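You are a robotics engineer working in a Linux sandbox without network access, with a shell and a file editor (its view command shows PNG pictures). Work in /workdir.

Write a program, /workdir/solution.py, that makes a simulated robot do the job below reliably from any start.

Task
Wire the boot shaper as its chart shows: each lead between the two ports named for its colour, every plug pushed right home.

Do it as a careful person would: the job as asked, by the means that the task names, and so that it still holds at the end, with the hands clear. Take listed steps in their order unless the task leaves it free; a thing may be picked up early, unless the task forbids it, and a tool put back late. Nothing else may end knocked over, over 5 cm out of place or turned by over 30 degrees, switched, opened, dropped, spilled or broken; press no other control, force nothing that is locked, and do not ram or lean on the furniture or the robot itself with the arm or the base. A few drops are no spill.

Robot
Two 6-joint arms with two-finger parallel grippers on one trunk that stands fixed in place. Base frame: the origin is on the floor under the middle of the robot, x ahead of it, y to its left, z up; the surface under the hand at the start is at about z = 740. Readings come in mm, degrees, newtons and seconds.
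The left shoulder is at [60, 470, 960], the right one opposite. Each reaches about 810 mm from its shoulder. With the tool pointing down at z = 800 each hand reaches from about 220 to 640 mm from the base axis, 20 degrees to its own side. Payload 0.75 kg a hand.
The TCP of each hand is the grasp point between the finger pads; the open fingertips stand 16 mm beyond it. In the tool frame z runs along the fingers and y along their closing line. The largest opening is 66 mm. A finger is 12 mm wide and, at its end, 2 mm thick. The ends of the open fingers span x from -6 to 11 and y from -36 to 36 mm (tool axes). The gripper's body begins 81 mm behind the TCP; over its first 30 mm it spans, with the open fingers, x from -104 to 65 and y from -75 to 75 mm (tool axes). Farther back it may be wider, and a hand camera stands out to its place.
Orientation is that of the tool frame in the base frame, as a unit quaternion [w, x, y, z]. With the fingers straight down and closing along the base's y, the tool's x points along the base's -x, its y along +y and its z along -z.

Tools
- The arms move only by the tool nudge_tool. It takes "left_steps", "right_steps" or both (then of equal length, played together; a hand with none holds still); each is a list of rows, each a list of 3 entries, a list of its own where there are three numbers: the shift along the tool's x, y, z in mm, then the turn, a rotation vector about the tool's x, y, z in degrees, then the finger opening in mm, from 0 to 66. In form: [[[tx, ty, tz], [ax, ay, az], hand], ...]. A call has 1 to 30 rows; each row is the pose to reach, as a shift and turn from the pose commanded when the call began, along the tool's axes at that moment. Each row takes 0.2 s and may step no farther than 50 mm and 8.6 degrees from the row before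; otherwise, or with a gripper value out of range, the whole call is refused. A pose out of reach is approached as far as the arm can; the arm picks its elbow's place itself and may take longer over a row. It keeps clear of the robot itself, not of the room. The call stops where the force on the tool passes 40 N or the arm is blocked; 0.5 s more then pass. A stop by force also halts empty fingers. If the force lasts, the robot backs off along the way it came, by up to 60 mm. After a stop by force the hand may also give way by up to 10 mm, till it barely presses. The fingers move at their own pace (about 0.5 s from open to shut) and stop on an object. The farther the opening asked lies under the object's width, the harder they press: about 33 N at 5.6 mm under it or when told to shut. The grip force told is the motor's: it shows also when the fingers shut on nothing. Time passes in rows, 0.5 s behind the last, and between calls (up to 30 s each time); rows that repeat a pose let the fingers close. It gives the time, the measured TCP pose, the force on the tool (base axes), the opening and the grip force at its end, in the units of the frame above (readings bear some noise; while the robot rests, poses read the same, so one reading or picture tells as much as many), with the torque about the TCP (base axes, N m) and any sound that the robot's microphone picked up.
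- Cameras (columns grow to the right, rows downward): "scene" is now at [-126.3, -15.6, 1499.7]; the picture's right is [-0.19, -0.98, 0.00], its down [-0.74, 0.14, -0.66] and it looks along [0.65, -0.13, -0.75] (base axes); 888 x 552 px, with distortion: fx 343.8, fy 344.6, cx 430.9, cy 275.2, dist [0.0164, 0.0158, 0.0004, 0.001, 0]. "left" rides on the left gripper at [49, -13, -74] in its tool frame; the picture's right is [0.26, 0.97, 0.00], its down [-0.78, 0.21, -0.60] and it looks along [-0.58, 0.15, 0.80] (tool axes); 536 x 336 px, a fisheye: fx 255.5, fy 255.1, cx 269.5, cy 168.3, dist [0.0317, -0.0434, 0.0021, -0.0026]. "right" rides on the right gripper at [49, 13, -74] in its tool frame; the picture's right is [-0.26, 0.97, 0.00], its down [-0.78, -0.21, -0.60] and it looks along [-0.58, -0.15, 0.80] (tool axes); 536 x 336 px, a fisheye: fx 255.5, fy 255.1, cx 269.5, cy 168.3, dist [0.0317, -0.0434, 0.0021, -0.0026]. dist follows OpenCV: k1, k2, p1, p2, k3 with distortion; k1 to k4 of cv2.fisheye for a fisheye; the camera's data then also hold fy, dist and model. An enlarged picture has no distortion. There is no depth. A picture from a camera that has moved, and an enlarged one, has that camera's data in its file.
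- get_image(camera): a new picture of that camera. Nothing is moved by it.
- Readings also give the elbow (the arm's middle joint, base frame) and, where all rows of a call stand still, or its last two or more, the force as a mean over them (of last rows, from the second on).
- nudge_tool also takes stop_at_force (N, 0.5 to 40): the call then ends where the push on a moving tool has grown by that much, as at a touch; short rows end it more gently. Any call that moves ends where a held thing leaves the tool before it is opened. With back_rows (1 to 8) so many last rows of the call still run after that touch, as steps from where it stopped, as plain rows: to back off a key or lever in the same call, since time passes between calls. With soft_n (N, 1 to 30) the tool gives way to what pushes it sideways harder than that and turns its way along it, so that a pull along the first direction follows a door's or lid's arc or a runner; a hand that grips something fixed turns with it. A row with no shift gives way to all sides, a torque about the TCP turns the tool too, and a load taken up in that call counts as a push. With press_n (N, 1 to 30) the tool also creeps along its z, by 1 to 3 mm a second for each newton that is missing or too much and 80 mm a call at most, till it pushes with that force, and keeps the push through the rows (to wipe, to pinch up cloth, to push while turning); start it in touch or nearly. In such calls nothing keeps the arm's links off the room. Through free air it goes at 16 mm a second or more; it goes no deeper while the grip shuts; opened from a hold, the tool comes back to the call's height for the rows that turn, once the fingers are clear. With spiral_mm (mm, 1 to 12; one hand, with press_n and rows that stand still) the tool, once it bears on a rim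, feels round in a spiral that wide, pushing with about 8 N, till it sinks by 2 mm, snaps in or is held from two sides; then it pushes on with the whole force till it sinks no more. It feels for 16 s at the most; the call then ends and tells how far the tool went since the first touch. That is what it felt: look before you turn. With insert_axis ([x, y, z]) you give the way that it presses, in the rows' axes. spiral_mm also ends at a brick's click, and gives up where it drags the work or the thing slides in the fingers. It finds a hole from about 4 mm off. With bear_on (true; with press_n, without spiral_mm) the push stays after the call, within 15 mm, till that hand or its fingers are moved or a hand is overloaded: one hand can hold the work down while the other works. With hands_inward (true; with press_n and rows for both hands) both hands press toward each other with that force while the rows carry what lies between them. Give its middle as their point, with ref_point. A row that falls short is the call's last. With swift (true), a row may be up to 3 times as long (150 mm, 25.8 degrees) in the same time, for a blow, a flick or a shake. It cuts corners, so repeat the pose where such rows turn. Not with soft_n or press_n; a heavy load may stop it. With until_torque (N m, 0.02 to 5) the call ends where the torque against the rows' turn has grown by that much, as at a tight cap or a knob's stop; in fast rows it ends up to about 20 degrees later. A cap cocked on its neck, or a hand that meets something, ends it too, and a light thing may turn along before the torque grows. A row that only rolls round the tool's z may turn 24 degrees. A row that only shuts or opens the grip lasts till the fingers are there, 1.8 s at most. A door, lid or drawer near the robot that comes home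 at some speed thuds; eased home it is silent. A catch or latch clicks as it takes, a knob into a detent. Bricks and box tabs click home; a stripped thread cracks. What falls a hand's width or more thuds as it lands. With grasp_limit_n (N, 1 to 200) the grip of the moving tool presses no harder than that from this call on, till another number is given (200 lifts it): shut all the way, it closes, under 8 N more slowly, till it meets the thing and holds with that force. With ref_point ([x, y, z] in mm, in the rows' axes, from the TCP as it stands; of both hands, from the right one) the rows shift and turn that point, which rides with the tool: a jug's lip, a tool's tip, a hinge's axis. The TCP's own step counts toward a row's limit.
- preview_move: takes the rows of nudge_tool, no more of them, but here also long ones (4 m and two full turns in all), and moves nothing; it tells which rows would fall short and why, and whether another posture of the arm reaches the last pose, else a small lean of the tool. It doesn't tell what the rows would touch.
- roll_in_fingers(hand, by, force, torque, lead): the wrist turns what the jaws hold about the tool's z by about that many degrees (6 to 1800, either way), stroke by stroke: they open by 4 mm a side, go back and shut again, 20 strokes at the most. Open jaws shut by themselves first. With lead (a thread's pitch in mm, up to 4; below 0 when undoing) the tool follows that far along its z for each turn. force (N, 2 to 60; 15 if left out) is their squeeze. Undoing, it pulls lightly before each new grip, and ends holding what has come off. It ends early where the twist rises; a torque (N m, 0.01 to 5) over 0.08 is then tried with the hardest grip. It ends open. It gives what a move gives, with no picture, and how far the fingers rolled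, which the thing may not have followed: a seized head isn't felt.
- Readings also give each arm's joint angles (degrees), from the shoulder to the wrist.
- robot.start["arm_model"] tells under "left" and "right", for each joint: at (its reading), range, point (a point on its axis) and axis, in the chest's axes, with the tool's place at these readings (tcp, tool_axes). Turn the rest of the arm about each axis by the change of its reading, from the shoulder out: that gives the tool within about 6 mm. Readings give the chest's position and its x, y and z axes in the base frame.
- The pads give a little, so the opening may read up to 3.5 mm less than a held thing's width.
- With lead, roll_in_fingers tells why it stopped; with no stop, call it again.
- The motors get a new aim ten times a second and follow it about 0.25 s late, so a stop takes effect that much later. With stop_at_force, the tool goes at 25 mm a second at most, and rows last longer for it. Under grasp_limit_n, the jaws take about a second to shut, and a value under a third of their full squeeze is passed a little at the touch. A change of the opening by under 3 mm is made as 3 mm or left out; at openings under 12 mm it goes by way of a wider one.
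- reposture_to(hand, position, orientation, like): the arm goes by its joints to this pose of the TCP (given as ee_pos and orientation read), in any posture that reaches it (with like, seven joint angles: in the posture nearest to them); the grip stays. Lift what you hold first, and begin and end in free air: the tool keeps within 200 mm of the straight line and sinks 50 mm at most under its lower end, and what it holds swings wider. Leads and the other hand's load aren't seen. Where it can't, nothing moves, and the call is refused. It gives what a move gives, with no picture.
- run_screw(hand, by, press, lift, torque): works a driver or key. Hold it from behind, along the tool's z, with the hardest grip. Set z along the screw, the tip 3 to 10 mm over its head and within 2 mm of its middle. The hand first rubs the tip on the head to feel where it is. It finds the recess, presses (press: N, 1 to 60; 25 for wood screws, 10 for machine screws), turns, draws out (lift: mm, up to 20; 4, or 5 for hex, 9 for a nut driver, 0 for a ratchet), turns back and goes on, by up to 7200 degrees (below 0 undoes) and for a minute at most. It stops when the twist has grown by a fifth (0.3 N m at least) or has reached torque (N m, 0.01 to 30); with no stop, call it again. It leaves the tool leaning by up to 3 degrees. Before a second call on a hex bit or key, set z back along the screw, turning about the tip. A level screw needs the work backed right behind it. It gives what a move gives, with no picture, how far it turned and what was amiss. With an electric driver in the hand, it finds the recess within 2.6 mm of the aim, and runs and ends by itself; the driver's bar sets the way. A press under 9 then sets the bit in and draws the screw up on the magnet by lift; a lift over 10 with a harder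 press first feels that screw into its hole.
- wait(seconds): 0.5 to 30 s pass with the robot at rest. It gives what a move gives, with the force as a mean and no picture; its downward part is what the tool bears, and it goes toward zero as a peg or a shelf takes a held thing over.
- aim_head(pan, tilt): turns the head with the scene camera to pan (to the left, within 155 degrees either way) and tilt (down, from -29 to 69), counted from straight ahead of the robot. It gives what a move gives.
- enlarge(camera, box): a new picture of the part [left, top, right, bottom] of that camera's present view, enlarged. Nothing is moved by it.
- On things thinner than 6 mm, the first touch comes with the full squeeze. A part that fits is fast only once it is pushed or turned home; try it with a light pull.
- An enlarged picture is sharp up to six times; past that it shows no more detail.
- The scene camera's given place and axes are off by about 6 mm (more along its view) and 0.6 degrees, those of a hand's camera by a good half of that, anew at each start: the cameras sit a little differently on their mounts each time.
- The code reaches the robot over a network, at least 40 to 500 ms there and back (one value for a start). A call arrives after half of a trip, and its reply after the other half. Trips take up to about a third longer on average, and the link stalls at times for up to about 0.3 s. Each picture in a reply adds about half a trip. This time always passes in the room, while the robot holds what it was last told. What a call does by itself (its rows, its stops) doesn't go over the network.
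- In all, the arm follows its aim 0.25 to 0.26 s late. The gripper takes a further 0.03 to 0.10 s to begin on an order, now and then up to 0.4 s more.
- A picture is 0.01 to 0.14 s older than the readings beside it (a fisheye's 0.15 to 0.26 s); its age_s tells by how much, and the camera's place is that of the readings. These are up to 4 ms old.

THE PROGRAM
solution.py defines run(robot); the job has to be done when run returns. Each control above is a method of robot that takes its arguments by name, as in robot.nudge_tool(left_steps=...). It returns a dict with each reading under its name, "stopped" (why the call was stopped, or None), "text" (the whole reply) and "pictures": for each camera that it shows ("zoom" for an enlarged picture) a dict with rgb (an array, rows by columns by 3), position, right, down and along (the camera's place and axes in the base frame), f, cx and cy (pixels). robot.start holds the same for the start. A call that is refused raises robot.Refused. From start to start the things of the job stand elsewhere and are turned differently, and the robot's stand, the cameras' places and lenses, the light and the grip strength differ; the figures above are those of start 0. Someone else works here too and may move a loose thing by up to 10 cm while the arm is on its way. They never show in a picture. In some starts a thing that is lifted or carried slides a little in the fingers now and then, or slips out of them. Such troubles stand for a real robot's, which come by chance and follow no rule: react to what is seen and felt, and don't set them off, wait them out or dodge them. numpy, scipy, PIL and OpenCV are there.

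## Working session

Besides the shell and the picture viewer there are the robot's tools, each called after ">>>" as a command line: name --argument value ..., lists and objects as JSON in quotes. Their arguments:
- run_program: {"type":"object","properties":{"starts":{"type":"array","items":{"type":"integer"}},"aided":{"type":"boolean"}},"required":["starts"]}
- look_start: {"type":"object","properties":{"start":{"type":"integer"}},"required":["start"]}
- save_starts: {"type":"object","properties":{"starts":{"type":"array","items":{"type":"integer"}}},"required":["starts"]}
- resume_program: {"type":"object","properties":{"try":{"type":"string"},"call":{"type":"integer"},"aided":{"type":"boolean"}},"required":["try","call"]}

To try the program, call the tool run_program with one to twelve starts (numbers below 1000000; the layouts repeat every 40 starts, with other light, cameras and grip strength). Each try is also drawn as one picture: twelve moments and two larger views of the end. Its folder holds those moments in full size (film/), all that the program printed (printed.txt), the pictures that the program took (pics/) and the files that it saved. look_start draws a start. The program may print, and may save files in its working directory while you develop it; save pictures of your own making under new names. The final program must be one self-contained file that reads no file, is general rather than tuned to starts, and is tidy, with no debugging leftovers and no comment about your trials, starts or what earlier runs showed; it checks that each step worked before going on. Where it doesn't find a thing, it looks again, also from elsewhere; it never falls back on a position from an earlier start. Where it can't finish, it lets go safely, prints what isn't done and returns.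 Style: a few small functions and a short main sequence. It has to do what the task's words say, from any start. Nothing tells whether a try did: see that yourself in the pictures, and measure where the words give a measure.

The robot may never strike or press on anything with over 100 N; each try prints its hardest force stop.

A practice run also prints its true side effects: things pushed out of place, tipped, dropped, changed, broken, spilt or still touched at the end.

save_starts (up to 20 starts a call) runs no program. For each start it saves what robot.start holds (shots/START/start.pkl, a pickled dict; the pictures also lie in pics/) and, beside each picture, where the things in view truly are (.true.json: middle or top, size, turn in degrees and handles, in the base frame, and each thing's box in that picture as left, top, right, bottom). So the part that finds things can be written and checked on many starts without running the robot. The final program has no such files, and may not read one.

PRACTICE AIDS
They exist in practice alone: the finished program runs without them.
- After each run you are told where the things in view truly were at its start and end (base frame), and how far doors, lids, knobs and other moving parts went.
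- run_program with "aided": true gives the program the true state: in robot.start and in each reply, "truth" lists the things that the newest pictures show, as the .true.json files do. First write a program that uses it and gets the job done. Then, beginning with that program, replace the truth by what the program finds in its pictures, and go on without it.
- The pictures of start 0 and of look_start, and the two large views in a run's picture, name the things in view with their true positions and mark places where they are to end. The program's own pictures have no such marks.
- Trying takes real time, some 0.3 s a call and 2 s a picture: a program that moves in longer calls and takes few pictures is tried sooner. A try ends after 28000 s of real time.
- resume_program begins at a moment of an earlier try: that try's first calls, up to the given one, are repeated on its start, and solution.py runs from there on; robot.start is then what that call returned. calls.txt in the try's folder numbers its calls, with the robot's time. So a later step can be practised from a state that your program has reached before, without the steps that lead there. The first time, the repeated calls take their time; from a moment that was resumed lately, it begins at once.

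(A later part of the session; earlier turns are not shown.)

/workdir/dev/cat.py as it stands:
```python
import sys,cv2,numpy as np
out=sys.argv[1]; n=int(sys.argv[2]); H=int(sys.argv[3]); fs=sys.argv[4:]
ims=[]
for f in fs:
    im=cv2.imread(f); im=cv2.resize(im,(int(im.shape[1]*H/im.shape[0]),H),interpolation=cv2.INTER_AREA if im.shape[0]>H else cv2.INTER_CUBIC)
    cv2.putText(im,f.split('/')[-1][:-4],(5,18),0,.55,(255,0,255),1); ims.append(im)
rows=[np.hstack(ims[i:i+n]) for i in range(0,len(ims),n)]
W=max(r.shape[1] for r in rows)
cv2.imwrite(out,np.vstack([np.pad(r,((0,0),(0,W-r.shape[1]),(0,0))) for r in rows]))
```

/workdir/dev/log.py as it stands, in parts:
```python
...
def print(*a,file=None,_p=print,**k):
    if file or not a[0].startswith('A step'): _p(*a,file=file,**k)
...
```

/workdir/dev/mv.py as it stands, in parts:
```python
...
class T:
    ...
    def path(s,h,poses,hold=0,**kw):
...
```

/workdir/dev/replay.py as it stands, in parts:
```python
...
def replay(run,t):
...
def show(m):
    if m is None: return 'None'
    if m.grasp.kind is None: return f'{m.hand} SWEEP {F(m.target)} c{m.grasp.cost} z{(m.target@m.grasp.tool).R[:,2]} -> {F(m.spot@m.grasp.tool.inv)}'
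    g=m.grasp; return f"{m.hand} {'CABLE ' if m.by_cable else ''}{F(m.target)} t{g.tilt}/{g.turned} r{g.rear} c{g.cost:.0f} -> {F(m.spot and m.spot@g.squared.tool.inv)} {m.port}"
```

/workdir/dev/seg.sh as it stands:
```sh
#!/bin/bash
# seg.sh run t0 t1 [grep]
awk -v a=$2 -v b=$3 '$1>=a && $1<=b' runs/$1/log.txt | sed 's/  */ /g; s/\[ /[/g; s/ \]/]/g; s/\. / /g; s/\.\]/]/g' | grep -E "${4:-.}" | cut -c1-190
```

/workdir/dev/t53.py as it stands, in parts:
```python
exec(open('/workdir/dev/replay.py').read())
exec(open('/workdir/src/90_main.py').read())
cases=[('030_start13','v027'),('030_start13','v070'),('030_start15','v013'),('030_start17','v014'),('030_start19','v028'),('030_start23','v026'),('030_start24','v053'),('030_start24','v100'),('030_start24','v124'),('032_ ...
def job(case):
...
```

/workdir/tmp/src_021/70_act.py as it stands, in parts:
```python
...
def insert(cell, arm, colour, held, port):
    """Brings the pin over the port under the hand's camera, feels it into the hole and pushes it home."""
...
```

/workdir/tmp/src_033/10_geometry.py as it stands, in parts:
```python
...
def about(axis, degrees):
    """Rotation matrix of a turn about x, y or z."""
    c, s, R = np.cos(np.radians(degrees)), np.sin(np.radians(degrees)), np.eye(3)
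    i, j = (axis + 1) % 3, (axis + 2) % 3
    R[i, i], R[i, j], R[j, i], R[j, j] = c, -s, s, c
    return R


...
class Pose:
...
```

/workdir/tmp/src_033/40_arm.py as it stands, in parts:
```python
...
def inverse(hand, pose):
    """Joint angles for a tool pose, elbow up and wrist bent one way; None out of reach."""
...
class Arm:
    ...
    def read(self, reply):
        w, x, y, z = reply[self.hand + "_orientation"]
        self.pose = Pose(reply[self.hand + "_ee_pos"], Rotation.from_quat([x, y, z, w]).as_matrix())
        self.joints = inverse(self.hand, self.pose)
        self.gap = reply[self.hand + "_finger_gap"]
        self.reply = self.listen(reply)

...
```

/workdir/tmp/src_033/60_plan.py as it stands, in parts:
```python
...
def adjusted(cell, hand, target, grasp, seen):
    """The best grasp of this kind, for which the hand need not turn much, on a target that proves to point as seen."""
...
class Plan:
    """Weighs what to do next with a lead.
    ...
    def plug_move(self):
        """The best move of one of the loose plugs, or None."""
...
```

>>> run_program --starts '[26,33,34,37,44,46,48,49,52,58,62,71]' --aided true

```text
start 26: the program ran to its end; ended at 1252 s after 558 calls; force stops 1, the hardest at 40 N; side effects: none; picture: runs/033_start26/film.png
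truly, at the start (base frame, mm): red lead middle [468.0, 316.0, 743.0]; red plug middle [376.0, 442.0, 747.0], turned -53.0 degrees; red plug middle [469.0, 159.0, 747.0], turned -116.0 degrees; green lead middle [378.0, -275.0, 744.0]; green plug middle [328.0, -137.0, 746.0], turned 4.0 degrees; green plug middle [335.0, -416.0, 746.0], turned 155.0 degrees; black lead middle [498.0, 352.0, 744.0]; black plug middle [480.0, 499.0, 746.0], turned -74.0 degrees; black plug middle [416.0, 228.0, 746.0], turned 171.0 degrees; yellow lead middle [450.0, -182.0, 743.0]; yellow plug middle [472.0, -34.0, 746.0], turned -27.0 degrees; yellow plug middle [344.0, -288.0, 746.0], turned -3.0 degrees; blue lead middle [498.0, -272.0, 744.0]; blue plug middle [421.0, -138.0, 747.0], turned -26.0 degrees; blue plug middle [485.0, -427.0, 747.0], turned -113.0 degrees
truly, at the end (base frame, mm): red lead middle [590.0, 210.0, 818.0]; red plug middle [579.0, 290.0, 789.0], turned 12.0 degrees; red plug middle [582.0, 112.0, 789.0], turned 178.0 degrees; green lead middle [597.0, 156.0, 841.0]; green plug middle [582.0, 56.0, 797.0], turned 79.0 degrees; green plug middle [579.0, 234.0, 797.0], turned 2.0 degrees; black lead middle [564.0, 125.0, 823.0]; black plug middle [582.0, 0.0, 797.0], turned -26.0 degrees; black plug middle [578.0, 162.0, 760.0], turned 0.0 degrees; yellow lead middle [610.0, -151.0, 835.0]; yellow plug middle [582.0, -56.0, 797.0], turned 8.0 degrees; yellow plug middle [579.0, -234.0, 797.0], turned 174.0 degrees; blue lead middle [609.0, -207.0, 865.0]; blue plug middle [579.0, -290.0, 789.0], turned 175.0 degrees; blue plug middle [582.0, -112.0, 789.0], turned -180.0 degrees; spares box lid flap middle [472.0, -677.0, 741.0], turned to 0.0 degrees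 (shut 90.0, open 0.0)
truly, parts that move: spares box lid flap turns from 90 (shut) to 0 (open) degrees: 0 at the start, 0 to 0 on the way, 0 at the end
CRASH ry_out
    spot = (move.spot or move.target @ move.grasp.tool).shifted(pick(cell, arm, move))
                                                                ~~~~^^^^^^^^^^^^^^^^^
  File "solution.py", line 1183, in pick
    grasp = adjusted(cell, arm.hand, move.target, move.grasp, seen)
  File "solution.py", line 1606, in g
    try: r=f(*a,**k)
           ~^^^^^^^^
  File "solution.py", line 955, in adjusted
    options += [(cost + change / 2, other)] * (change < 70)
               ~~~~~~~~~~~~~~~~~~~~~~~~~~~~~^~~~~~~~~~~~~~~
TypeError: can't multiply sequence by non-int of type 'numpy.bool'

start 33: the program ran to its end; ended at 341 s after 161 calls; force stops 0; side effects: none; picture: runs/033_start33/film.png
truly, at the start (base frame, mm): red lead middle [454.0, 300.0, 743.0]; red plug middle [364.0, 428.0, 747.0], turned -54.0 degrees; red plug middle [447.0, 144.0, 747.0], turned -106.0 degrees; green lead middle [471.0, -205.0, 745.0]; green plug middle [480.0, -58.0, 746.0], turned -45.0 degrees; green plug middle [371.0, -310.0, 746.0], turned 162.0 degrees; black lead middle [388.0, 398.0, 744.0]; black plug middle [348.0, 541.0, 746.0], turned -71.0 degrees; black plug middle [327.0, 262.0, 746.0], turned 171.0 degrees; yellow lead middle [335.0, -237.0, 743.0]; yellow plug middle [296.0, -95.0, 746.0], turned -14.0 degrees; yellow plug middle [280.0, -374.0, 746.0], turned -178.0 degrees; blue lead middle [472.0, -196.0, 744.0]; blue plug middle [392.0, -66.0, 747.0], turned -121.0 degrees; blue plug middle [446.0, -349.0, 747.0], turned -8.0 degrees
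truly, at the end (base frame, mm): red lead middle [522.0, 208.0, 783.0]; red plug middle [381.0, 158.0, 747.0], turned -80.0 degrees; red plug middle [582.0, 162.0, 789.0], turned 173.0 degrees; green lead middle [542.0, 78.0, 781.0]; green plug middle [582.0, 106.0, 797.0], turned -4.0 degrees; green plug middle [491.0, -51.0, 751.0], turned -15.0 degrees; black lead middle [450.0, 207.0, 748.0]; black plug middle [463.0, 332.0, 746.0], turned -33.0 degrees; black plug middle [335.0, 201.0, 746.0], turned -119.0 degrees; yellow lead middle [335.0, -237.0, 743.0]; yellow plug middle [296.0, -95.0, 746.0], turned -14.0 degrees; yellow plug middle [280.0, -374.0, 746.0], turned -178.0 degrees; blue lead middle [466.0, 65.0, 747.0]; blue plug middle [378.0, -20.0, 747.0], turned -31.0 degrees; blue plug middle [516.0, -35.0, 747.0], turned -120.0 degrees; pressure stud middle [317.0, 731.0, 758.0], turned -90.0 degrees
truly, parts that move: spares box lid flap turns from 90 (shut) to 0 (open) degrees: 0 at the start, 0 to 0 on the way, 0 at the end
CRASH ry_out
    spot = (move.spot or move.target @ move.grasp.tool).shifted(pick(cell, arm, move))
                                                                ~~~~^^^^^^^^^^^^^^^^^
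  File "solution.py", line 1183, in pick
    grasp = adjusted(cell, arm.hand, move.target, move.grasp, seen)
  File "solution.py", line 1606, in g
    try: r=f(*a,**k)
           ~^^^^^^^^
  File "solution.py", line 955, in adjusted
    options += [(cost + change / 2, other)] * (change < 70)
               ~~~~~~~~~~~~~~~~~~~~~~~~~~~~~^~~~~~~~~~~~~~~
TypeError: can't multiply sequence by non-int of type 'numpy.bool'

start 34: the program ran to its end; ended at 25 s after 13 calls; force stops 0; side effects: none; picture: runs/033_start34/film.png
truly, at the start (base frame, mm): red lead middle [399.0, 233.0, 745.0]; red plug middle [452.0, 378.0, 747.0], turned -140.0 degrees; red plug middle [439.0, 82.0, 747.0], turned -41.0 degrees; green lead middle [373.0, -299.0, 743.0]; green plug middle [337.0, -156.0, 746.0], turned -99.0 degrees; green plug middle [316.0, -435.0, 746.0], turned -120.0 degrees; black lead middle [405.0, 227.0, 743.0]; black plug middle [399.0, 376.0, 746.0], turned -34.0 degrees; black plug middle [314.0, 109.0, 746.0], turned 178.0 degrees; yellow lead middle [380.0, -436.0, 744.0]; yellow plug middle [350.0, -292.0, 746.0], turned -98.0 degrees; yellow plug middle [319.0, -570.0, 746.0], turned -44.0 degrees; blue lead middle [498.0, -364.0, 765.0]; blue plug middle [420.0, -234.0, 747.0], turned -22.0 degrees; blue plug middle [530.0, -509.0, 747.0], turned 56.0 degrees
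truly, at the end (base frame, mm): red lead middle [399.0, 233.0, 745.0]; red plug middle [452.0, 378.0, 747.0], turned -140.0 degrees; red plug middle [439.0, 82.0, 747.0], turned -41.0 degrees; green lead middle [373.0, -299.0, 743.0]; green plug middle [337.0, -156.0, 746.0], turned -99.0 degrees; green plug middle [316.0, -435.0, 746.0], turned -120.0 degrees; black lead middle [405.0, 227.0, 743.0]; black plug middle [399.0, 376.0, 746.0], turned -34.0 degrees; black plug middle [314.0, 109.0, 746.0], turned 178.0 degrees; yellow lead middle [380.0, -436.0, 744.0]; yellow plug middle [350.0, -292.0, 746.0], turned -98.0 degrees; yellow plug middle [319.0, -570.0, 746.0], turned -44.0 degrees; blue lead middle [498.0, -364.0, 765.0]; blue plug middle [420.0, -234.0, 747.0], turned -22.0 degrees; blue plug middle [530.0, -509.0, 747.0], turned 56.0 degrees; spares box lid flap middle [422.0, -727.0, 741.0], turned to 0.0 degrees (shut 90.0, open 0.0)
truly, parts that move: spares box lid flap turns from 90 (shut) to 0 (open) degrees: 0 at the start, 0 to 0 on the way, 0 at the end
CRASH ry_out
    spot = (move.spot or move.target @ move.grasp.tool).shifted(pick(cell, arm, move))
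                                                                ~~~~^^^^^^^^^^^^^^^^^
  File "solution.py", line 1183, in pick
    grasp = adjusted(cell, arm.hand, move.target, move.grasp, seen)
  File "solution.py", line 1606, in g
    try: r=f(*a,**k)
           ~^^^^^^^^
  File "solution.py", line 955, in adjusted
    options += [(cost + change / 2, other)] * (change < 70)
               ~~~~~~~~~~~~~~~~~~~~~~~~~~~~~^~~~~~~~~~~~~~~
TypeError: can't multiply sequence by non-int of type 'numpy.bool'

start 37: the program ran to its end; ended at 173 s after 99 calls; force stops 0; side effects: none; picture: runs/033_start37/film.png
truly, at the start (base frame, mm): red lead middle [398.0, 306.0, 746.0]; red plug middle [369.0, 449.0, 747.0], turned -126.0 degrees; red plug middle [409.0, 156.0, 747.0], turned -44.0 degrees; green lead middle [405.0, -103.0, 756.0]; green plug middle [374.0, 41.0, 746.0], turned 143.0 degrees; green plug middle [349.0, -238.0, 746.0], turned 178.0 degrees; black lead middle [280.0, 345.0, 743.0]; black plug middle [226.0, 484.0, 746.0], turned -14.0 degrees; black plug middle [233.0, 204.0, 746.0], turned -163.0 degrees; yellow lead middle [256.0, -156.0, 743.0]; yellow plug middle [196.0, -21.0, 746.0], turned -9.0 degrees; yellow plug middle [224.0, -300.0, 746.0], turned -165.0 degrees; blue lead middle [443.0, -298.0, 743.0]; blue plug middle [392.0, -143.0, 747.0], turned 134.0 degrees; blue plug middle [419.0, -438.0, 747.0], turned -111.0 degrees
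truly, at the end (base frame, mm): red lead middle [466.0, 262.0, 806.0]; red plug middle [401.0, 375.0, 748.0], turned -66.0 degrees; red plug middle [482.0, 162.0, 789.0], turned -172.0 degrees; green lead middle [479.0, 33.0, 831.0]; green plug middle [482.0, 106.0, 797.0], turned 6.0 degrees; green plug middle [394.0, -37.0, 750.0], turned -111.0 degrees; black lead middle [280.0, 345.0, 743.0]; black plug middle [226.0, 484.0, 746.0], turned -14.0 degrees; black plug middle [233.0, 204.0, 746.0], turned -163.0 degrees; yellow lead middle [256.0, -156.0, 743.0]; yellow plug middle [196.0, -21.0, 746.0], turned -9.0 degrees; yellow plug middle [224.0, -300.0, 746.0], turned -165.0 degrees; blue lead middle [443.0, -298.0, 743.0]; blue plug middle [392.0, -143.0, 747.0], turned 173.0 degrees; blue plug middle [419.0, -438.0, 747.0], turned -111.0 degrees; spares box lid flap middle [372.0, -627.0, 741.0], turned to 0.0 degrees (shut 90.0, open 0.0)
truly, parts that move: spares box lid flap turns from 90 (shut) to 0 (open) degrees: 0 at the start, 0 to 0 on the way, 0 at the end
CRASH ry_out
    spot = (move.spot or move.target @ move.grasp.tool).shifted(pick(cell, arm, move))
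                                                                ~~~~^^^^^^^^^^^^^^^^^
  File "solution.py", line 1183, in pick
    grasp = adjusted(cell, arm.hand, move.target, move.grasp, seen)
  File "solution.py", line 1606, in g
    try: r=f(*a,**k)
           ~^^^^^^^^
  File "solution.py", line 955, in adjusted
    options += [(cost + change / 2, other)] * (change < 70)
               ~~~~~~~~~~~~~~~~~~~~~~~~~~~~~^~~~~~~~~~~~~~~
TypeError: can't multiply sequence by non-int of type 'numpy.bool'

start 44: the program ran to its end; ended at 234 s after 121 calls; force stops 0; side effects: none; picture: runs/033_start44/film.png
truly, at the start (base frame, mm): red lead middle [493.0, 268.0, 743.0]; red plug middle [416.0, 393.0, 747.0], turned -32.0 degrees; red plug middle [505.0, 111.0, 747.0], turned -100.0 degrees; green lead middle [402.0, -261.0, 744.0]; green plug middle [368.0, -117.0, 746.0], turned -173.0 degrees; green plug middle [343.0, -396.0, 746.0], turned -165.0 degrees; black lead middle [363.0, 196.0, 743.0]; black plug middle [339.0, 343.0, 746.0], turned -26.0 degrees; black plug middle [287.0, 68.0, 746.0], turned -175.0 degrees; yellow lead middle [358.0, -346.0, 743.0]; yellow plug middle [316.0, -205.0, 746.0], turned -12.0 degrees; yellow plug middle [307.0, -485.0, 746.0], turned -177.0 degrees; blue lead middle [521.0, -176.0, 743.0]; blue plug middle [493.0, -21.0, 747.0], turned -76.0 degrees; blue plug middle [530.0, -314.0, 747.0], turned -103.0 degrees
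truly, at the end (base frame, mm): red lead middle [565.0, 225.0, 812.0]; red plug middle [472.0, 330.0, 750.0], turned 20.0 degrees; red plug middle [582.0, 112.0, 789.0], turned 178.0 degrees; green lead middle [582.0, -11.0, 815.0]; green plug middle [582.0, 56.0, 797.0], turned -16.0 degrees; green plug middle [467.0, -54.0, 750.0], turned -138.0 degrees; black lead middle [363.0, 196.0, 743.0]; black plug middle [339.0, 343.0, 746.0], turned -26.0 degrees; black plug middle [287.0, 68.0, 746.0], turned 178.0 degrees; yellow lead middle [358.0, -346.0, 743.0]; yellow plug middle [316.0, -205.0, 746.0], turned -25.0 degrees; yellow plug middle [307.0, -485.0, 746.0], turned 173.0 degrees; blue lead middle [521.0, -176.0, 743.0]; blue plug middle [493.0, -21.0, 747.0], turned -77.0 degrees; blue plug middle [530.0, -314.0, 747.0], turned -103.0 degrees; spares box lid flap middle [472.0, -677.0, 741.0], turned to 0.0 degrees (shut 90.0, open 0.0)
truly, parts that move: spares box lid flap turns from 90 (shut) to 0 (open) degrees: 0 at the start, 0 to 0 on the way, 0 at the end
CRASH ry_out
    spot = (move.spot or move.target @ move.grasp.tool).shifted(pick(cell, arm, move))
                                                                ~~~~^^^^^^^^^^^^^^^^^
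  File "solution.py", line 1183, in pick
    grasp = adjusted(cell, arm.hand, move.target, move.grasp, seen)
  File "solution.py", line 1606, in g
    try: r=f(*a,**k)
           ~^^^^^^^^
  File "solution.py", line 955, in adjusted
    options += [(cost + change / 2, other)] * (change < 70)
               ~~~~~~~~~~~~~~~~~~~~~~~~~~~~~^~~~~~~~~~~~~~~
TypeError: can't multiply sequence by non-int of type 'numpy.bool'

start 46: the program ran to its end; ended at 24 s after 13 calls; force stops 0; side effects: none; picture: runs/033_start46/film.png
truly, at the start (base frame, mm): red lead middle [510.0, 397.0, 743.0]; red plug middle [475.0, 541.0, 747.0], turned -38.0 degrees; red plug middle [455.0, 246.0, 747.0], turned -93.0 degrees; green lead middle [499.0, -184.0, 749.0]; green plug middle [460.0, -39.0, 746.0], turned -95.0 degrees; green plug middle [461.0, -318.0, 746.0], turned -49.0 degrees; black lead middle [334.0, 339.0, 743.0]; black plug middle [295.0, 483.0, 746.0], turned -20.0 degrees; black plug middle [272.0, 204.0, 746.0], turned -169.0 degrees; yellow lead middle [383.0, -86.0, 743.0]; yellow plug middle [457.0, 40.0, 746.0], turned 163.0 degrees; yellow plug middle [391.0, -232.0, 746.0], turned -8.0 degrees; blue lead middle [474.0, -269.0, 747.0]; blue plug middle [455.0, -125.0, 747.0], turned -131.0 degrees; blue plug middle [572.0, -397.0, 747.0], turned 47.0 degrees
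truly, at the end (base frame, mm): red lead middle [510.0, 397.0, 743.0]; red plug middle [475.0, 541.0, 747.0], turned -38.0 degrees; red plug middle [455.0, 246.0, 747.0], turned -93.0 degrees; green lead middle [499.0, -184.0, 749.0]; green plug middle [460.0, -39.0, 746.0], turned -95.0 degrees; green plug middle [461.0, -318.0, 746.0], turned -49.0 degrees; black lead middle [334.0, 339.0, 743.0]; black plug middle [295.0, 483.0, 746.0], turned -20.0 degrees; black plug middle [272.0, 204.0, 746.0], turned -169.0 degrees; yellow lead middle [383.0, -86.0, 743.0]; yellow plug middle [457.0, 40.0, 746.0], turned 163.0 degrees; yellow plug middle [391.0, -232.0, 746.0], turned -8.0 degrees; blue lead middle [474.0, -269.0, 747.0]; blue plug middle [455.0, -125.0, 747.0], turned -131.0 degrees; blue plug middle [572.0, -397.0, 747.0], turned 47.0 degrees; thumb nut middle [397.0, 719.0, 747.0], turned -90.0 degrees
truly, parts that move: spares box lid flap turns from 90 (shut) to 0 (open) degrees: 0 at the start, 0 to 0 on the way, 0 at the end
CRASH ry_out
    spot = (move.spot or move.target @ move.grasp.tool).shifted(pick(cell, arm, move))
                                                                ~~~~^^^^^^^^^^^^^^^^^
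  File "solution.py", line 1183, in pick
    grasp = adjusted(cell, arm.hand, move.target, move.grasp, seen)
  File "solution.py", line 1606, in g
    try: r=f(*a,**k)
           ~^^^^^^^^
  File "solution.py", line 955, in adjusted
    options += [(cost + change / 2, other)] * (change < 70)
               ~~~~~~~~~~~~~~~~~~~~~~~~~~~~~^~~~~~~~~~~~~~~
TypeError: can't multiply sequence by non-int of type 'numpy.bool'

start 48: the program ran to its end; ended at 25 s after 13 calls; force stops 0; side effects: none; picture: runs/033_start48/film.png
truly, at the start (base frame, mm): red lead middle [402.0, 312.0, 746.0]; red plug middle [410.0, 464.0, 747.0], turned -126.0 degrees; red plug middle [486.0, 178.0, 747.0], turned 51.0 degrees; green lead middle [456.0, -246.0, 746.0]; green plug middle [375.0, -126.0, 746.0], turned 64.0 degrees; green plug middle [452.0, -395.0, 746.0], turned -149.0 degrees; black lead middle [406.0, 498.0, 743.0]; black plug middle [325.0, 624.0, 746.0], turned 0.0 degrees; black plug middle [388.0, 351.0, 746.0], turned 152.0 degrees; yellow lead middle [328.0, -204.0, 743.0]; yellow plug middle [268.0, -69.0, 746.0], turned -9.0 degrees; yellow plug middle [295.0, -348.0, 746.0], turned -165.0 degrees; blue lead middle [484.0, -221.0, 751.0]; blue plug middle [447.0, -102.0, 747.0], turned 153.0 degrees; blue plug middle [531.0, -386.0, 747.0], turned 4.0 degrees
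truly, at the end (base frame, mm): red lead middle [402.0, 312.0, 746.0]; red plug middle [410.0, 464.0, 747.0], turned -126.0 degrees; red plug middle [486.0, 178.0, 747.0], turned 51.0 degrees; green lead middle [456.0, -246.0, 746.0]; green plug middle [375.0, -126.0, 746.0], turned 64.0 degrees; green plug middle [452.0, -395.0, 746.0], turned -149.0 degrees; black lead middle [406.0, 498.0, 743.0]; black plug middle [325.0, 624.0, 746.0], turned 0.0 degrees; black plug middle [388.0, 351.0, 746.0], turned 152.0 degrees; yellow lead middle [328.0, -204.0, 743.0]; yellow plug middle [268.0, -69.0, 746.0], turned -9.0 degrees; yellow plug middle [295.0, -348.0, 746.0], turned -165.0 degrees; blue lead middle [484.0, -221.0, 751.0]; blue plug middle [447.0, -102.0, 747.0], turned 153.0 degrees; blue plug middle [531.0, -386.0, 747.0], turned 4.0 degrees; spares box lid flap middle [422.0, -577.0, 741.0], turned to 0.0 degrees (shut 90.0, open 0.0)
truly, parts that move: spares box lid flap turns from 90 (shut) to 0 (open) degrees: 0 at the start, 0 to 0 on the way, 0 at the end
CRASH ry_out
    spot = (move.spot or move.target @ move.grasp.tool).shifted(pick(cell, arm, move))
                                                                ~~~~^^^^^^^^^^^^^^^^^
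  File "solution.py", line 1183, in pick
    grasp = adjusted(cell, arm.hand, move.target, move.grasp, seen)
  File "solution.py", line 1606, in g
    try: r=f(*a,**k)
           ~^^^^^^^^
  File "solution.py", line 955, in adjusted
    options += [(cost + change / 2, other)] * (change < 70)
               ~~~~~~~~~~~~~~~~~~~~~~~~~~~~~^~~~~~~~~~~~~~~
TypeError: can't multiply sequence by non-int of type 'numpy.bool'

start 49: the program ran to its end; ended at 178 s after 83 calls; force stops 0; side effects: none; picture: runs/033_start49/film.png
truly, at the start (base frame, mm): red lead middle [442.0, 223.0, 743.0]; red plug middle [396.0, 365.0, 747.0], turned -60.0 degrees; red plug middle [445.0, 73.0, 747.0], turned -56.0 degrees; green lead middle [445.0, -289.0, 743.0]; green plug middle [399.0, -148.0, 746.0], turned -22.0 degrees; green plug middle [401.0, -429.0, 746.0], turned -164.0 degrees; black lead middle [312.0, 175.0, 743.0]; black plug middle [288.0, 322.0, 746.0], turned -26.0 degrees; black plug middle [237.0, 47.0, 746.0], turned -175.0 degrees; yellow lead middle [281.0, -204.0, 743.0]; yellow plug middle [242.0, -62.0, 746.0], turned -15.0 degrees; yellow plug middle [227.0, -341.0, 746.0], turned -177.0 degrees; blue lead middle [390.0, -312.0, 743.0]; blue plug middle [341.0, -165.0, 747.0], turned -56.0 degrees; blue plug middle [347.0, -461.0, 747.0], turned -123.0 degrees
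truly, at the end (base frame, mm): red lead middle [520.0, 168.0, 811.0]; red plug middle [445.0, 284.0, 749.0], turned -27.0 degrees; red plug middle [532.0, 62.0, 789.0], turned -179.0 degrees; green lead middle [519.0, -72.0, 814.0]; green plug middle [411.0, -98.0, 748.0], turned 127.0 degrees; green plug middle [532.0, 6.0, 797.0], turned -161.0 degrees; black lead middle [312.0, 175.0, 743.0]; black plug middle [288.0, 322.0, 746.0], turned -26.0 degrees; black plug middle [237.0, 47.0, 746.0], turned -175.0 degrees; yellow lead middle [281.0, -204.0, 743.0]; yellow plug middle [242.0, -62.0, 746.0], turned -15.0 degrees; yellow plug middle [227.0, -341.0, 746.0], turned -177.0 degrees; blue lead middle [390.0, -312.0, 743.0]; blue plug middle [341.0, -165.0, 747.0], turned -56.0 degrees; blue plug middle [347.0, -461.0, 747.0], turned -123.0 degrees; thumb nut middle [347.0, 619.0, 747.0], turned -90.0 degrees
truly, parts that move: spares box lid flap turns from 90 (shut) to 0 (open) degrees: 0 at the start, 0 to 0 on the way, 0 at the end
CRASH ry_out
    spot = (move.spot or move.target @ move.grasp.tool).shifted(pick(cell, arm, move))
                                                                ~~~~^^^^^^^^^^^^^^^^^
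  File "solution.py", line 1183, in pick
    grasp = adjusted(cell, arm.hand, move.target, move.grasp, seen)
  File "solution.py", line 1606, in g
    try: r=f(*a,**k)
           ~^^^^^^^^
  File "solution.py", line 955, in adjusted
    options += [(cost + change / 2, other)] * (change < 70)
               ~~~~~~~~~~~~~~~~~~~~~~~~~~~~~^~~~~~~~~~~~~~~
TypeError: can't multiply sequence by non-int of type 'numpy.bool'

start 52: the program ran to its end; ended at 26 s after 13 calls; force stops 0; side effects: none; picture: runs/033_start52/film.png
truly, at the start (base frame, mm): red lead middle [406.0, 380.0, 748.0]; red plug middle [440.0, 531.0, 747.0], turned -111.0 degrees; red plug middle [355.0, 248.0, 747.0], turned -107.0 degrees; green lead middle [399.0, -111.0, 744.0]; green plug middle [429.0, 43.0, 746.0], turned 98.0 degrees; green plug middle [313.0, -212.0, 746.0], turned 39.0 degrees; black lead middle [270.0, 370.0, 743.0]; black plug middle [239.0, 516.0, 746.0], turned -23.0 degrees; black plug middle [201.0, 239.0, 746.0], turned -173.0 degrees; yellow lead middle [258.0, -152.0, 743.0]; yellow plug middle [206.0, -14.0, 746.0], turned -9.0 degrees; yellow plug middle [216.0, -293.0, 746.0], turned -172.0 degrees; blue lead middle [409.0, -201.0, 743.0]; blue plug middle [423.0, -64.0, 747.0], turned -106.0 degrees; blue plug middle [387.0, -358.0, 747.0], turned -120.0 degrees
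truly, at the end (base frame, mm): red lead middle [406.0, 380.0, 748.0]; red plug middle [440.0, 531.0, 747.0], turned -111.0 degrees; red plug middle [355.0, 248.0, 747.0], turned -107.0 degrees; green lead middle [399.0, -111.0, 744.0]; green plug middle [429.0, 43.0, 746.0], turned 98.0 degrees; green plug middle [313.0, -212.0, 746.0], turned 39.0 degrees; black lead middle [270.0, 370.0, 743.0]; black plug middle [239.0, 516.0, 746.0], turned -23.0 degrees; black plug middle [201.0, 239.0, 746.0], turned -173.0 degrees; yellow lead middle [258.0, -152.0, 743.0]; yellow plug middle [206.0, -14.0, 746.0], turned -9.0 degrees; yellow plug middle [216.0, -293.0, 746.0], turned -172.0 degrees; blue lead middle [409.0, -201.0, 743.0]; blue plug middle [423.0, -64.0, 747.0], turned -106.0 degrees; blue plug middle [387.0, -358.0, 747.0], turned -120.0 degrees; thumb nut middle [297.0, 769.0, 747.0], turned -90.0 degrees
truly, parts that move: spares box lid flap turns from 90 (shut) to 0 (open) degrees: 0 at the start, 0 to 0 on the way, 0 at the end
CRASH ry_out
    spot = (move.spot or move.target @ move.grasp.tool).shifted(pick(cell, arm, move))
                                                                ~~~~^^^^^^^^^^^^^^^^^
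  File "solution.py", line 1183, in pick
    grasp = adjusted(cell, arm.hand, move.target, move.grasp, seen)
  File "solution.py", line 1606, in g
    try: r=f(*a,**k)
           ~^^^^^^^^
  File "solution.py", line 955, in adjusted
    options += [(cost + change / 2, other)] * (change < 70)
               ~~~~~~~~~~~~~~~~~~~~~~~~~~~~~^~~~~~~~~~~~~~~
TypeError: can't multiply sequence by non-int of type 'numpy.bool'

start 58: the program ran to its end; ended at 599 s after 295 calls; force stops 0; side effects: none; picture: runs/033_start58/film.png
truly, at the start (base frame, mm): red lead middle [476.0, 376.0, 756.0]; red plug middle [472.0, 542.0, 747.0], turned 147.0 degrees; red plug middle [468.0, 246.0, 747.0], turned 158.0 degrees; green lead middle [340.0, -225.0, 743.0]; green plug middle [304.0, -81.0, 746.0], turned 57.0 degrees; green plug middle [283.0, -360.0, 746.0], turned -178.0 degrees; black lead middle [413.0, 392.0, 743.0]; black plug middle [402.0, 540.0, 746.0], turned -31.0 degrees; black plug middle [327.0, 270.0, 746.0], turned 180.0 degrees; yellow lead middle [297.0, -153.0, 746.0]; yellow plug middle [258.0, -9.0, 746.0], turned 91.0 degrees; yellow plug middle [247.0, -289.0, 746.0], turned -103.0 degrees; blue lead middle [460.0, -244.0, 749.0]; blue plug middle [400.0, -117.0, 747.0], turned 40.0 degrees; blue plug middle [478.0, -402.0, 747.0], turned 132.0 degrees
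truly, at the end (base frame, mm): red lead middle [483.0, 281.0, 801.0]; red plug middle [532.0, 162.0, 789.0], turned -2.0 degrees; red plug middle [452.0, 325.0, 747.0], turned -17.0 degrees; green lead middle [511.0, 176.0, 858.0]; green plug middle [532.0, 106.0, 797.0], turned 0.0 degrees; green plug middle [529.0, 284.0, 797.0], turned -170.0 degrees; black lead middle [413.0, 392.0, 743.0]; black plug middle [402.0, 540.0, 746.0], turned -31.0 degrees; black plug middle [327.0, 270.0, 746.0], turned 180.0 degrees; yellow lead middle [525.0, -128.0, 841.0]; yellow plug middle [529.0, -184.0, 797.0], turned -3.0 degrees; yellow plug middle [532.0, -6.0, 797.0], turned -160.0 degrees; blue lead middle [528.0, -143.0, 851.0]; blue plug middle [529.0, -240.0, 789.0], turned 178.0 degrees; blue plug middle [532.0, -62.0, 789.0], turned -179.0 degrees; thumb nut middle [347.0, 719.0, 747.0], turned -90.0 degrees
truly, parts that move: spares box lid flap turns from 90 (shut) to 0 (open) degrees: 0 at the start, 0 to 0 on the way, 0 at the end
CRASH ry_out
    spot = (move.spot or move.target @ move.grasp.tool).shifted(pick(cell, arm, move))
                                                                ~~~~^^^^^^^^^^^^^^^^^
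  File "solution.py", line 1183, in pick
    grasp = adjusted(cell, arm.hand, move.target, move.grasp, seen)
  File "solution.py", line 1606, in g
    try: r=f(*a,**k)
           ~^^^^^^^^
  File "solution.py", line 955, in adjusted
    options += [(cost + change / 2, other)] * (change < 70)
               ~~~~~~~~~~~~~~~~~~~~~~~~~~~~~^~~~~~~~~~~~~~~
TypeError: can't multiply sequence by non-int of type 'numpy.bool'

start 62: the program ran to its end; ended at 287 s after 143 calls; force stops 1, the hardest at 40 N; side effects: none; picture: runs/033_start62/film.png
truly, at the start (base frame, mm): red lead middle [463.0, 193.0, 743.0]; red plug middle [399.0, 336.0, 747.0], turned -58.0 degrees; red plug middle [425.0, 41.0, 747.0], turned -117.0 degrees; green lead middle [433.0, -361.0, 743.0]; green plug middle [483.0, -224.0, 746.0], turned 151.0 degrees; green plug middle [468.0, -504.0, 746.0], turned 11.0 degrees; black lead middle [327.0, 158.0, 743.0]; black plug middle [274.0, 298.0, 746.0], turned -14.0 degrees; black plug middle [279.0, 18.0, 746.0], turned -164.0 degrees; yellow lead middle [461.0, -220.0, 743.0]; yellow plug middle [461.0, -72.0, 746.0], turned -30.0 degrees; yellow plug middle [372.0, -337.0, 746.0], turned 167.0 degrees; blue lead middle [485.0, -295.0, 748.0]; blue plug middle [525.0, -146.0, 747.0], turned -139.0 degrees; blue plug middle [529.0, -442.0, 747.0], turned -15.0 degrees
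truly, at the end (base frame, mm): red lead middle [569.0, 88.0, 777.0]; red plug middle [582.0, 62.0, 789.0], turned -12.0 degrees; red plug middle [447.0, 23.0, 747.0], turned -91.0 degrees; green lead middle [536.0, 54.0, 778.0]; green plug middle [439.0, 89.0, 749.0], turned -120.0 degrees; green plug middle [582.0, 6.0, 797.0], turned -153.0 degrees; black lead middle [327.0, 158.0, 743.0]; black plug middle [274.0, 298.0, 746.0], turned -14.0 degrees; black plug middle [279.0, 18.0, 746.0], turned -164.0 degrees; yellow lead middle [488.0, -198.0, 751.0]; yellow plug middle [477.0, -61.0, 747.0], turned -11.0 degrees; yellow plug middle [403.0, -311.0, 746.0], turned -177.0 degrees; blue lead middle [486.0, -298.0, 745.0]; blue plug middle [539.0, -154.0, 749.0], turned 79.0 degrees; blue plug middle [529.0, -442.0, 747.0], turned -13.0 degrees; spares box lid flap middle [472.0, -727.0, 741.0], turned to 0.0 degrees (shut 90.0, open 0.0)
truly, parts that move: spares box lid flap turns from 90 (shut) to 0 (open) degrees: 0 at the start, 0 to 0 on the way, 0 at the end
CRASH ry_out
    spot = (move.spot or move.target @ move.grasp.tool).shifted(pick(cell, arm, move))
                                                                ~~~~^^^^^^^^^^^^^^^^^
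  File "solution.py", line 1183, in pick
    grasp = adjusted(cell, arm.hand, move.target, move.grasp, seen)
  File "solution.py", line 1606, in g
    try: r=f(*a,**k)
           ~^^^^^^^^
  File "solution.py", line 955, in adjusted
    options += [(cost + change / 2, other)] * (change < 70)
               ~~~~~~~~~~~~~~~~~~~~~~~~~~~~~^~~~~~~~~~~~~~~
TypeError: can't multiply sequence by non-int of type 'numpy.bool'

start 71: the program ran to its end; ended at 360 s after 173 calls; force stops 1, the hardest at 43 N; side effects: none; picture: runs/033_start71/film.png
truly, at the start (base frame, mm): red lead middle [470.0, 303.0, 743.0]; red plug middle [408.0, 439.0, 747.0], turned -68.0 degrees; red plug middle [440.0, 144.0, 747.0], turned -93.0 degrees; green lead middle [426.0, -226.0, 743.0]; green plug middle [402.0, -80.0, 746.0], turned -20.0 degrees; green plug middle [358.0, -357.0, 746.0], turned 176.0 degrees; black lead middle [336.0, 296.0, 743.0]; black plug middle [245.0, 414.0, 746.0], turned 2.0 degrees; black plug middle [331.0, 147.0, 746.0], turned -147.0 degrees; yellow lead middle [307.0, -283.0, 743.0]; yellow plug middle [268.0, -140.0, 746.0], turned -18.0 degrees; yellow plug middle [253.0, -420.0, 746.0], turned -174.0 degrees; blue lead middle [476.0, -320.0, 783.0]; blue plug middle [480.0, -173.0, 747.0], turned 28.0 degrees; blue plug middle [512.0, -467.0, 747.0], turned 161.0 degrees
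truly, at the end (base frame, mm): red lead middle [539.0, 117.0, 798.0]; red plug middle [532.0, 62.0, 789.0], turned -4.0 degrees; red plug middle [433.0, 60.0, 748.0], turned -63.0 degrees; green lead middle [513.0, 76.0, 813.0]; green plug middle [529.0, 184.0, 797.0], turned -180.0 degrees; green plug middle [532.0, 6.0, 797.0], turned -164.0 degrees; black lead middle [336.0, 296.0, 743.0]; black plug middle [245.0, 414.0, 746.0], turned 2.0 degrees; black plug middle [331.0, 147.0, 746.0], turned -147.0 degrees; yellow lead middle [307.0, -283.0, 743.0]; yellow plug middle [268.0, -140.0, 746.0], turned -18.0 degrees; yellow plug middle [253.0, -420.0, 746.0], turned -174.0 degrees; blue lead middle [479.0, -319.0, 783.0]; blue plug middle [481.0, -172.0, 747.0], turned 29.0 degrees; blue plug middle [512.0, -467.0, 747.0], turned 156.0 degrees; spares box lid flap middle [422.0, -727.0, 741.0], turned to 0.0 degrees (shut 90.0, open 0.0)
truly, parts that move: spares box lid flap turns from 90 (shut) to 0 (open) degrees: 0 at the start, 0 to 0 on the way, 0 at the end
CRASH ry_out
    spot = (move.spot or move.target @ move.grasp.tool).shifted(pick(cell, arm, move))
                                                                ~~~~^^^^^^^^^^^^^^^^^
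  File "solution.py", line 1183, in pick
    grasp = adjusted(cell, arm.hand, move.target, move.grasp, seen)
  File "solution.py", line 1606, in g
    try: r=f(*a,**k)
           ~^^^^^^^^
  File "solution.py", line 955, in adjusted
    options += [(cost + change / 2, other)] * (change < 70)
               ~~~~~~~~~~~~~~~~~~~~~~~~~~~~~^~~~~~~~~~~~~~~
TypeError: can't multiply sequence by non-int of type 'numpy.bool'
```

```bash
cd /workdir && python - <<'E'
import sys; sys.path.insert(0,'dev'); from ed import sub
sub('60','''            options += [(cost + change / 2, other)] * (change < 70)
''','''            if change < 70:
                options.append((cost + change / 2, other))
''')
E
python dev/sum.py runs/033_start{26,33,37,44,49,58,62,71} | cut -c1-200 | grep -v "^ *File\|^ *\^"; grep -h -E "covered|LOST|DOUBT" runs/033*/log.txt | cut -c1-120 | grep -E "WAIT|LOST|DOUBT"; grep -h " port " runs/033_start37/log.txt | cut -c1-150
cat > tmp/q.py <<'E'
exec(open('/workdir/dev/replay.py').read())
c,col=replay('032_start38',255); c.filled=dict.fromkeys(c.filled)
m=Plan(c,col).plug_move(); print(show(m))
for a in (81,70,110):
    g=adjusted(c,m.hand,m.target,m.grasp,Pose((461,-25,751),about(2,a))); print(g.cost,inverse(m.hand,Pose(m.target.p,about(2,a))@g.tool).round())
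E
python tmp/q.py
```

```text
== runs/033_start26 9/10 D12 R P21 R R D21 P18 D12 D11 P12 D22 Paa! T* P11 R! R! R! | 1250.8 CRASH Traceback (most recent call last):1250.8 END real 2043
   944 v111 bla L (493,344 y90) t72/0 c22 -> (429,445 y96 p10) START askew askew !! the plug lies askew in the fingers
   1184 v129 bla L (576,164 y-120) t72/180r23 c73 -> (473,175 y123) !! it is not where it was seen
   1213 v132 bla L (577,166 y-120) t55/180r23 c75 -> (473,175 y98) !! there is no room for the hand
   1238 v134 bla L (577,166 y-120) t72/180r23 c73 -> (473,175 y123) !! ("can't multiply sequence by non-int of type 'numpy.bool'
== runs/033_start33 2/10 D14 R P22 R P! R! | 340.4 CRASH Traceback (most recent call last):340.4 END real 645
   304 v038 gre L (501,-47 y-132) t90/0 c45 -> (415,286 y105 p10) LEFTF PROBE !! there is no room for the hand
   329 v040 gre R (501,-47 y-132) t55/180 c26 -> (481,75 y-137) !! ("can't multiply sequence by non-int of type 'numpy.bool'
== runs/033_start37 2/10 D12 P11 R! | 173.3 CRASH Traceback (most recent call last):173.3 END real 373
   166 v029 red L (403,364 y126) t90/0 c26 -> (314,127 y-169) !! ("can't multiply sequence by non-int of type 'numpy.bool'
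== runs/033_start44 2/10 D14 R P11 P! | 233.6 CRASH Traceback (most recent call last):233.6 END real 463
   223 v030 gre L (474,-54 y-144) t90/0 c45 -> (477,199 y37 p10) LEFTF PROBE !! ("can't multiply sequence by non-int of type 'numpy.bool'
== runs/033_start49 2/10 D11 D11 R! | 177.6 CRASH Traceback (most recent call last):177.6 END real 346
   167 v025 red L (452,261 y120) t90/0 c22 -> (381,19 y-168) !! ("can't multiply sequence by non-int of type 'numpy.bool'
== runs/033_start58 7/10 D12 D11a P12 D21 P12 P11 D11 D! | 598.9 CRASH Traceback (most recent call last):598.9 END real 1112
   586 v082 red L (445,333 y-54) t55/0 c0 -> LEFTF HEAT !! ("can't multiply sequence by non-int of type 'numpy.bool'
== runs/033_start62 2/10 D12 D27n* R P! | 286.3 CRASH Traceback (most recent call last):286.3 END real 601
   276 v044 gre L (430,90 y132) t90/0 c0 -> (430,92 y-103 p10) LEFTF PROBE !! ("can't multiply sequence by non-int of type 'numpy.bool'
== runs/033_start71 3/10 P11* P11 R P21 P! | 359.3 CRASH Traceback (most recent call last):359.3 END real 674
   349 v040 red L (442,67 y-156) t90/0 c22 -> (402,213 y72 p10) LEFTF HEAT !! ("can't multiply sequence by non-int of type 'numpy.bool'
 265.4    covered {'LEFT FORM PROBE': 'red'} 1 WAITING
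 256.4    covered {'LEFT FORM PROBE': 'red'} 1 WAITING
  42.9    DOUBT
 166.0    covered {'LEFT FORM PROBE': 'red', 'PROBE R': 'green'} 1 WAITING
 167.1    covered {'LEFT FORM PROBE': 'red', 'PROBE R': 'green'} 1 WAITING
  42.9    port v007 HEAT L off [0. 0. 0.] exp [0. 0. 0.] -42:4.80 -41:4.80 14:3.82 16:3.84 78:3.77
  47.9    port v008 HEAT L off [  1.6 -38.9   7. ] exp [0. 0. 0.] -39:6.54 -39:6.53 15:4.69 16:4.78 73:4.61
 132.8    port v022 PROBE L off [  4.6 -34.1   8.9] exp [  1.2 -29.9   5.4] -91:4.75 -35:6.27 -34:6.41 -29:6.40 27:4.58
right (467,-25,748 y90) t55/0 r3 c26 -> None RIGHT FORM HEAT
64.3879020478639 [ 41.  47.  85.  53.  23. 130.]
43.44395102393195 [43. 47. 86. 50. 17. 88.]Traceback (most recent call last):
  File "/workdir/tmp/q.py", line 5, in <module>
    g=adjusted(c,m.hand,m.target,m.grasp,Pose((461,-25,751),about(2,a))); print(g.cost,inverse(m.hand,Pose(m.target.p,about(2,a))@g.tool).round())
  File "/workdir/src/60_plan.py", line 89, in adjusted
    raise Trouble("there is no room for the hand")
Trouble: there is no room for the hand
```

```bash
cd /workdir && sed -i 's/if change < 70:/if change < 110:/' src/60* && dev/seg.sh 033_start33 255 341 "SURVEY|PLAN|sight|cover|TROUB" ; dev/seg.sh 033_start26 940 1251 "SURVEY|PLAN|sight|held|TROUB|INSERTED|!" | cut -c1-170; cd runs/033_start26 && python ../../dev/cat.py ../../tmp/a.png 2 420 v117* v129* v130* v133* 2>&1 | tail -1
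```

```text
 256.4 covered {'LEFT FORM PROBE': 'red'} 1 WAITING
 256.4 SURVEY v035 red (413,388,748 y108 p0) | true [409, 384, 747]t90 [582, 162, 789]t1
 256.4 PLAN left (413,388,748 y108 p0) t72/0 c0 -> (393,168,748 y-179 p-0) 
 265.3 sight v036 (410,381,748 y111 p-3) d [-3.1 -6.2 0] [100 81 99]
 268.5 sight v037 (412,381,746 y110 p-19) d [1.9 -0.7 -1.6] [100 82 99]
 303.7 SURVEY v038 green (501,-47,746 y-132 p0) | true [582, 106, 797]t1 [491, -51, 751]t76
 303.7 PLAN left (501,-47,746 y-132 p0) t90/0 c45 -> (415,286,747 y105 p10) LEFT FORM PROBE
 316.2 sight v039 (496,-39,744 y-124 p-4) d [-5.3 8 -1.6] [99 99 98]
 321.1 TROUBLE Trouble('there is no room for the hand')
 329.0 SURVEY v040 green (501,-47,746 y-132 p0) | true [582, 106, 797]t1 [491, -51, 751]t76
 329.0 PLAN right (501,-47,746 y-132 p0) t55/180 c26 -> (481,75,746 y-137 p-0) 
 340.4 sight v041 (489,-50,751 y-118 p-5) d [-11.9 -2.6 4.7] [100 100 98]
 340.4 TROUBLE TypeError("can't multiply sequence by non-int of type 'numpy.bool'")
 943.9 SURVEY v111 black (466,88,746 y-102 p0) (493,344,746 y90 p0) | true [497, 350, 749]t90 [468, 87, 746]t90
 943.9 PLAN left (493,344,746 y90 p0) t72/0 c22 -> (429,445,747 y96 p10) START
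 955.6 sight v112 (497,347,750 y88 p-3) d [4.2 3 3.8] [96 89 97]
 959.3 sight v113 (498,347,750 y89 p-0) d [0.3 -0.2 0.1] [90 92 98]
 984.5 ! stopped in row 3 (left hand): the held thing left the tool
 988.0 held v114 False pad [18.1 1.5 -0.2] tilt 45 rot [-1 10 0] [97 89 100] gap 11.3
1007.4 held v115 False pad [18 1.4 0.5] tilt 44 rot [-1 11 0] [98 90 100] gap 11.0
1025.9 TROUBLE Trouble('the plug lies askew in the fingers')
1032.5 SURVEY v116 black (540,131,746 y-90 p0) | true [437, 416, 748]t90 [537, 130, 752]t65
1032.5 PLAN left CABLE (438,387,746 y99 p0) t90/0 c0 -> (367,399,746 y99 p0) 
1080.7 ! stopped in row 1 (left hand): F passed its limit at 40 N 
1091.4 SURVEY v119 black (368,406,746 y114 p0) (555,160,746 y-132 p0) | true [371, 414, 746]t90 [542, 154, 760]t41
1091.4 PLAN left (368,406,746 y114 p0) t72/0 c0 -> (319,416,747 y118 p10) START
1101.5 sight v120 (372,411,746 y113 p-3) d [3.8 5.6 0.2] [97 87 97]
1105.2 sight v121 (372,412,746 y113 p-2) d [0.2 0.3 -0.4] [97 91 98]
1137.1 held v122 True pad [-3.4 1.2 -1.8] tilt 59 rot [1 -4 0] [96 90 100] gap 11.3
1165.7 ! heard: snap
1173.7 INSERTED START True true [583, 0, 797]t1 [579, 162, 759]t43
1184.2 SURVEY v129 black (576,164,746 y-120 p-0) | true [582, 0, 797]t1 [579, 162, 759]t43
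1184.2 PLAN left (576,164,746 y-120 p-0) t72/180r23 c73 -> (473,175,746 y123 p-0) 
1196.8 sight v130 (582,160,758 y-117 p-22) d [5.4 -4.2 11.8] [59 87 70]
1200.2 sight v131 (588,168,747 y-112 p-2) d [6.7 8.7 -10.4] [69 74 -80]
1205.5 TROUBLE Trouble('it is not where it was seen')
1213.2 SURVEY v132 black (577,166,746 y-120 p-0) | true [582, 0, 797]t1 [578, 162, 760]t43
1213.2 PLAN left (577,166,746 y-120 p-0) t55/180r23 c75 -> (473,175,746 y98 p-0) 
1225.6 sight v133 (578,162,762 y-109 p-43) d [1 -4.1 15.7] [73 87 91]
1231.0 TROUBLE Trouble('there is no room for the hand')
1238.5 SURVEY v134 black (577,166,746 y-120 p-0) | true [582, 0, 797]t0 [578, 162, 760]t43
1238.5 PLAN left (577,166,746 y-120 p-0) t72/180r23 c73 -> (473,175,746 y123 p-0) 
1250.8 sight v135 (580,162,764 y-106 p-45) d [2 -3.6 18.1] [69 83 87]
1250.8 TROUBLE TypeError("can't multiply sequence by non-int of type 'numpy.bool'")
AttributeError: 'NoneType' object has no attribute 'shape'
```

```bash
cd /workdir/runs/033_start26 && python ../../dev/cat.py ../../tmp/a.png 2 420 v111*.jpg v116*.jpg v129*.jpg v133*.jpg; dev=1; cd /workdir; dev/seg.sh 033_start26 959 1026 "grip|down|!" | cut -c1-150
```

```text
 969.2 down [496 337.9 758.6] err [0.7 -0.4 -5.4] F [-8.5, 4.7, 6.6] dt 6.4 g 25.2
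 971.0 grip 0 200 -> 15.9 33.0 [496.2 337.6 758.6]
 980.1 grip 0 4 -> 16.5 5.3 [437.4 416.8 772]
 984.5 ! stopped in row 3 (left hand): the held thing left the tool
 984.5 down [435.1 438 751.7] err [0.3 2.9 -3.5] F [5.0, -2.6, -0.6] dt 4.4 g 12.2
 986.0 grip 0 200 -> 11.3 32.6 [435.1 437.9 751.7]
 996.9 grip 0 4 -> 11.9 5.9 [437.2 416.6 771.8]
1003.9 down [435.6 438.4 751.5] err [0.8 3.3 -3.7] F [1.3, -3.4, 6.4] dt 7.0 g 11.9
1005.4 grip 0 200 -> 11.0 32.8 [435.7 438.4 751.6]
1014.5 grip 0 4 -> 11.9 5.7 [432.4 414.2 772.5]
1021.6 down [429.8 435.8 751.5] err [-0.4 3.6 -3.7] F [-0.5, -1.9, 7.8] dt 7.1 g 11.9
1023.6 grip 25 200 -> 24.1 0.1 [427.4 435.4 751.5]
```

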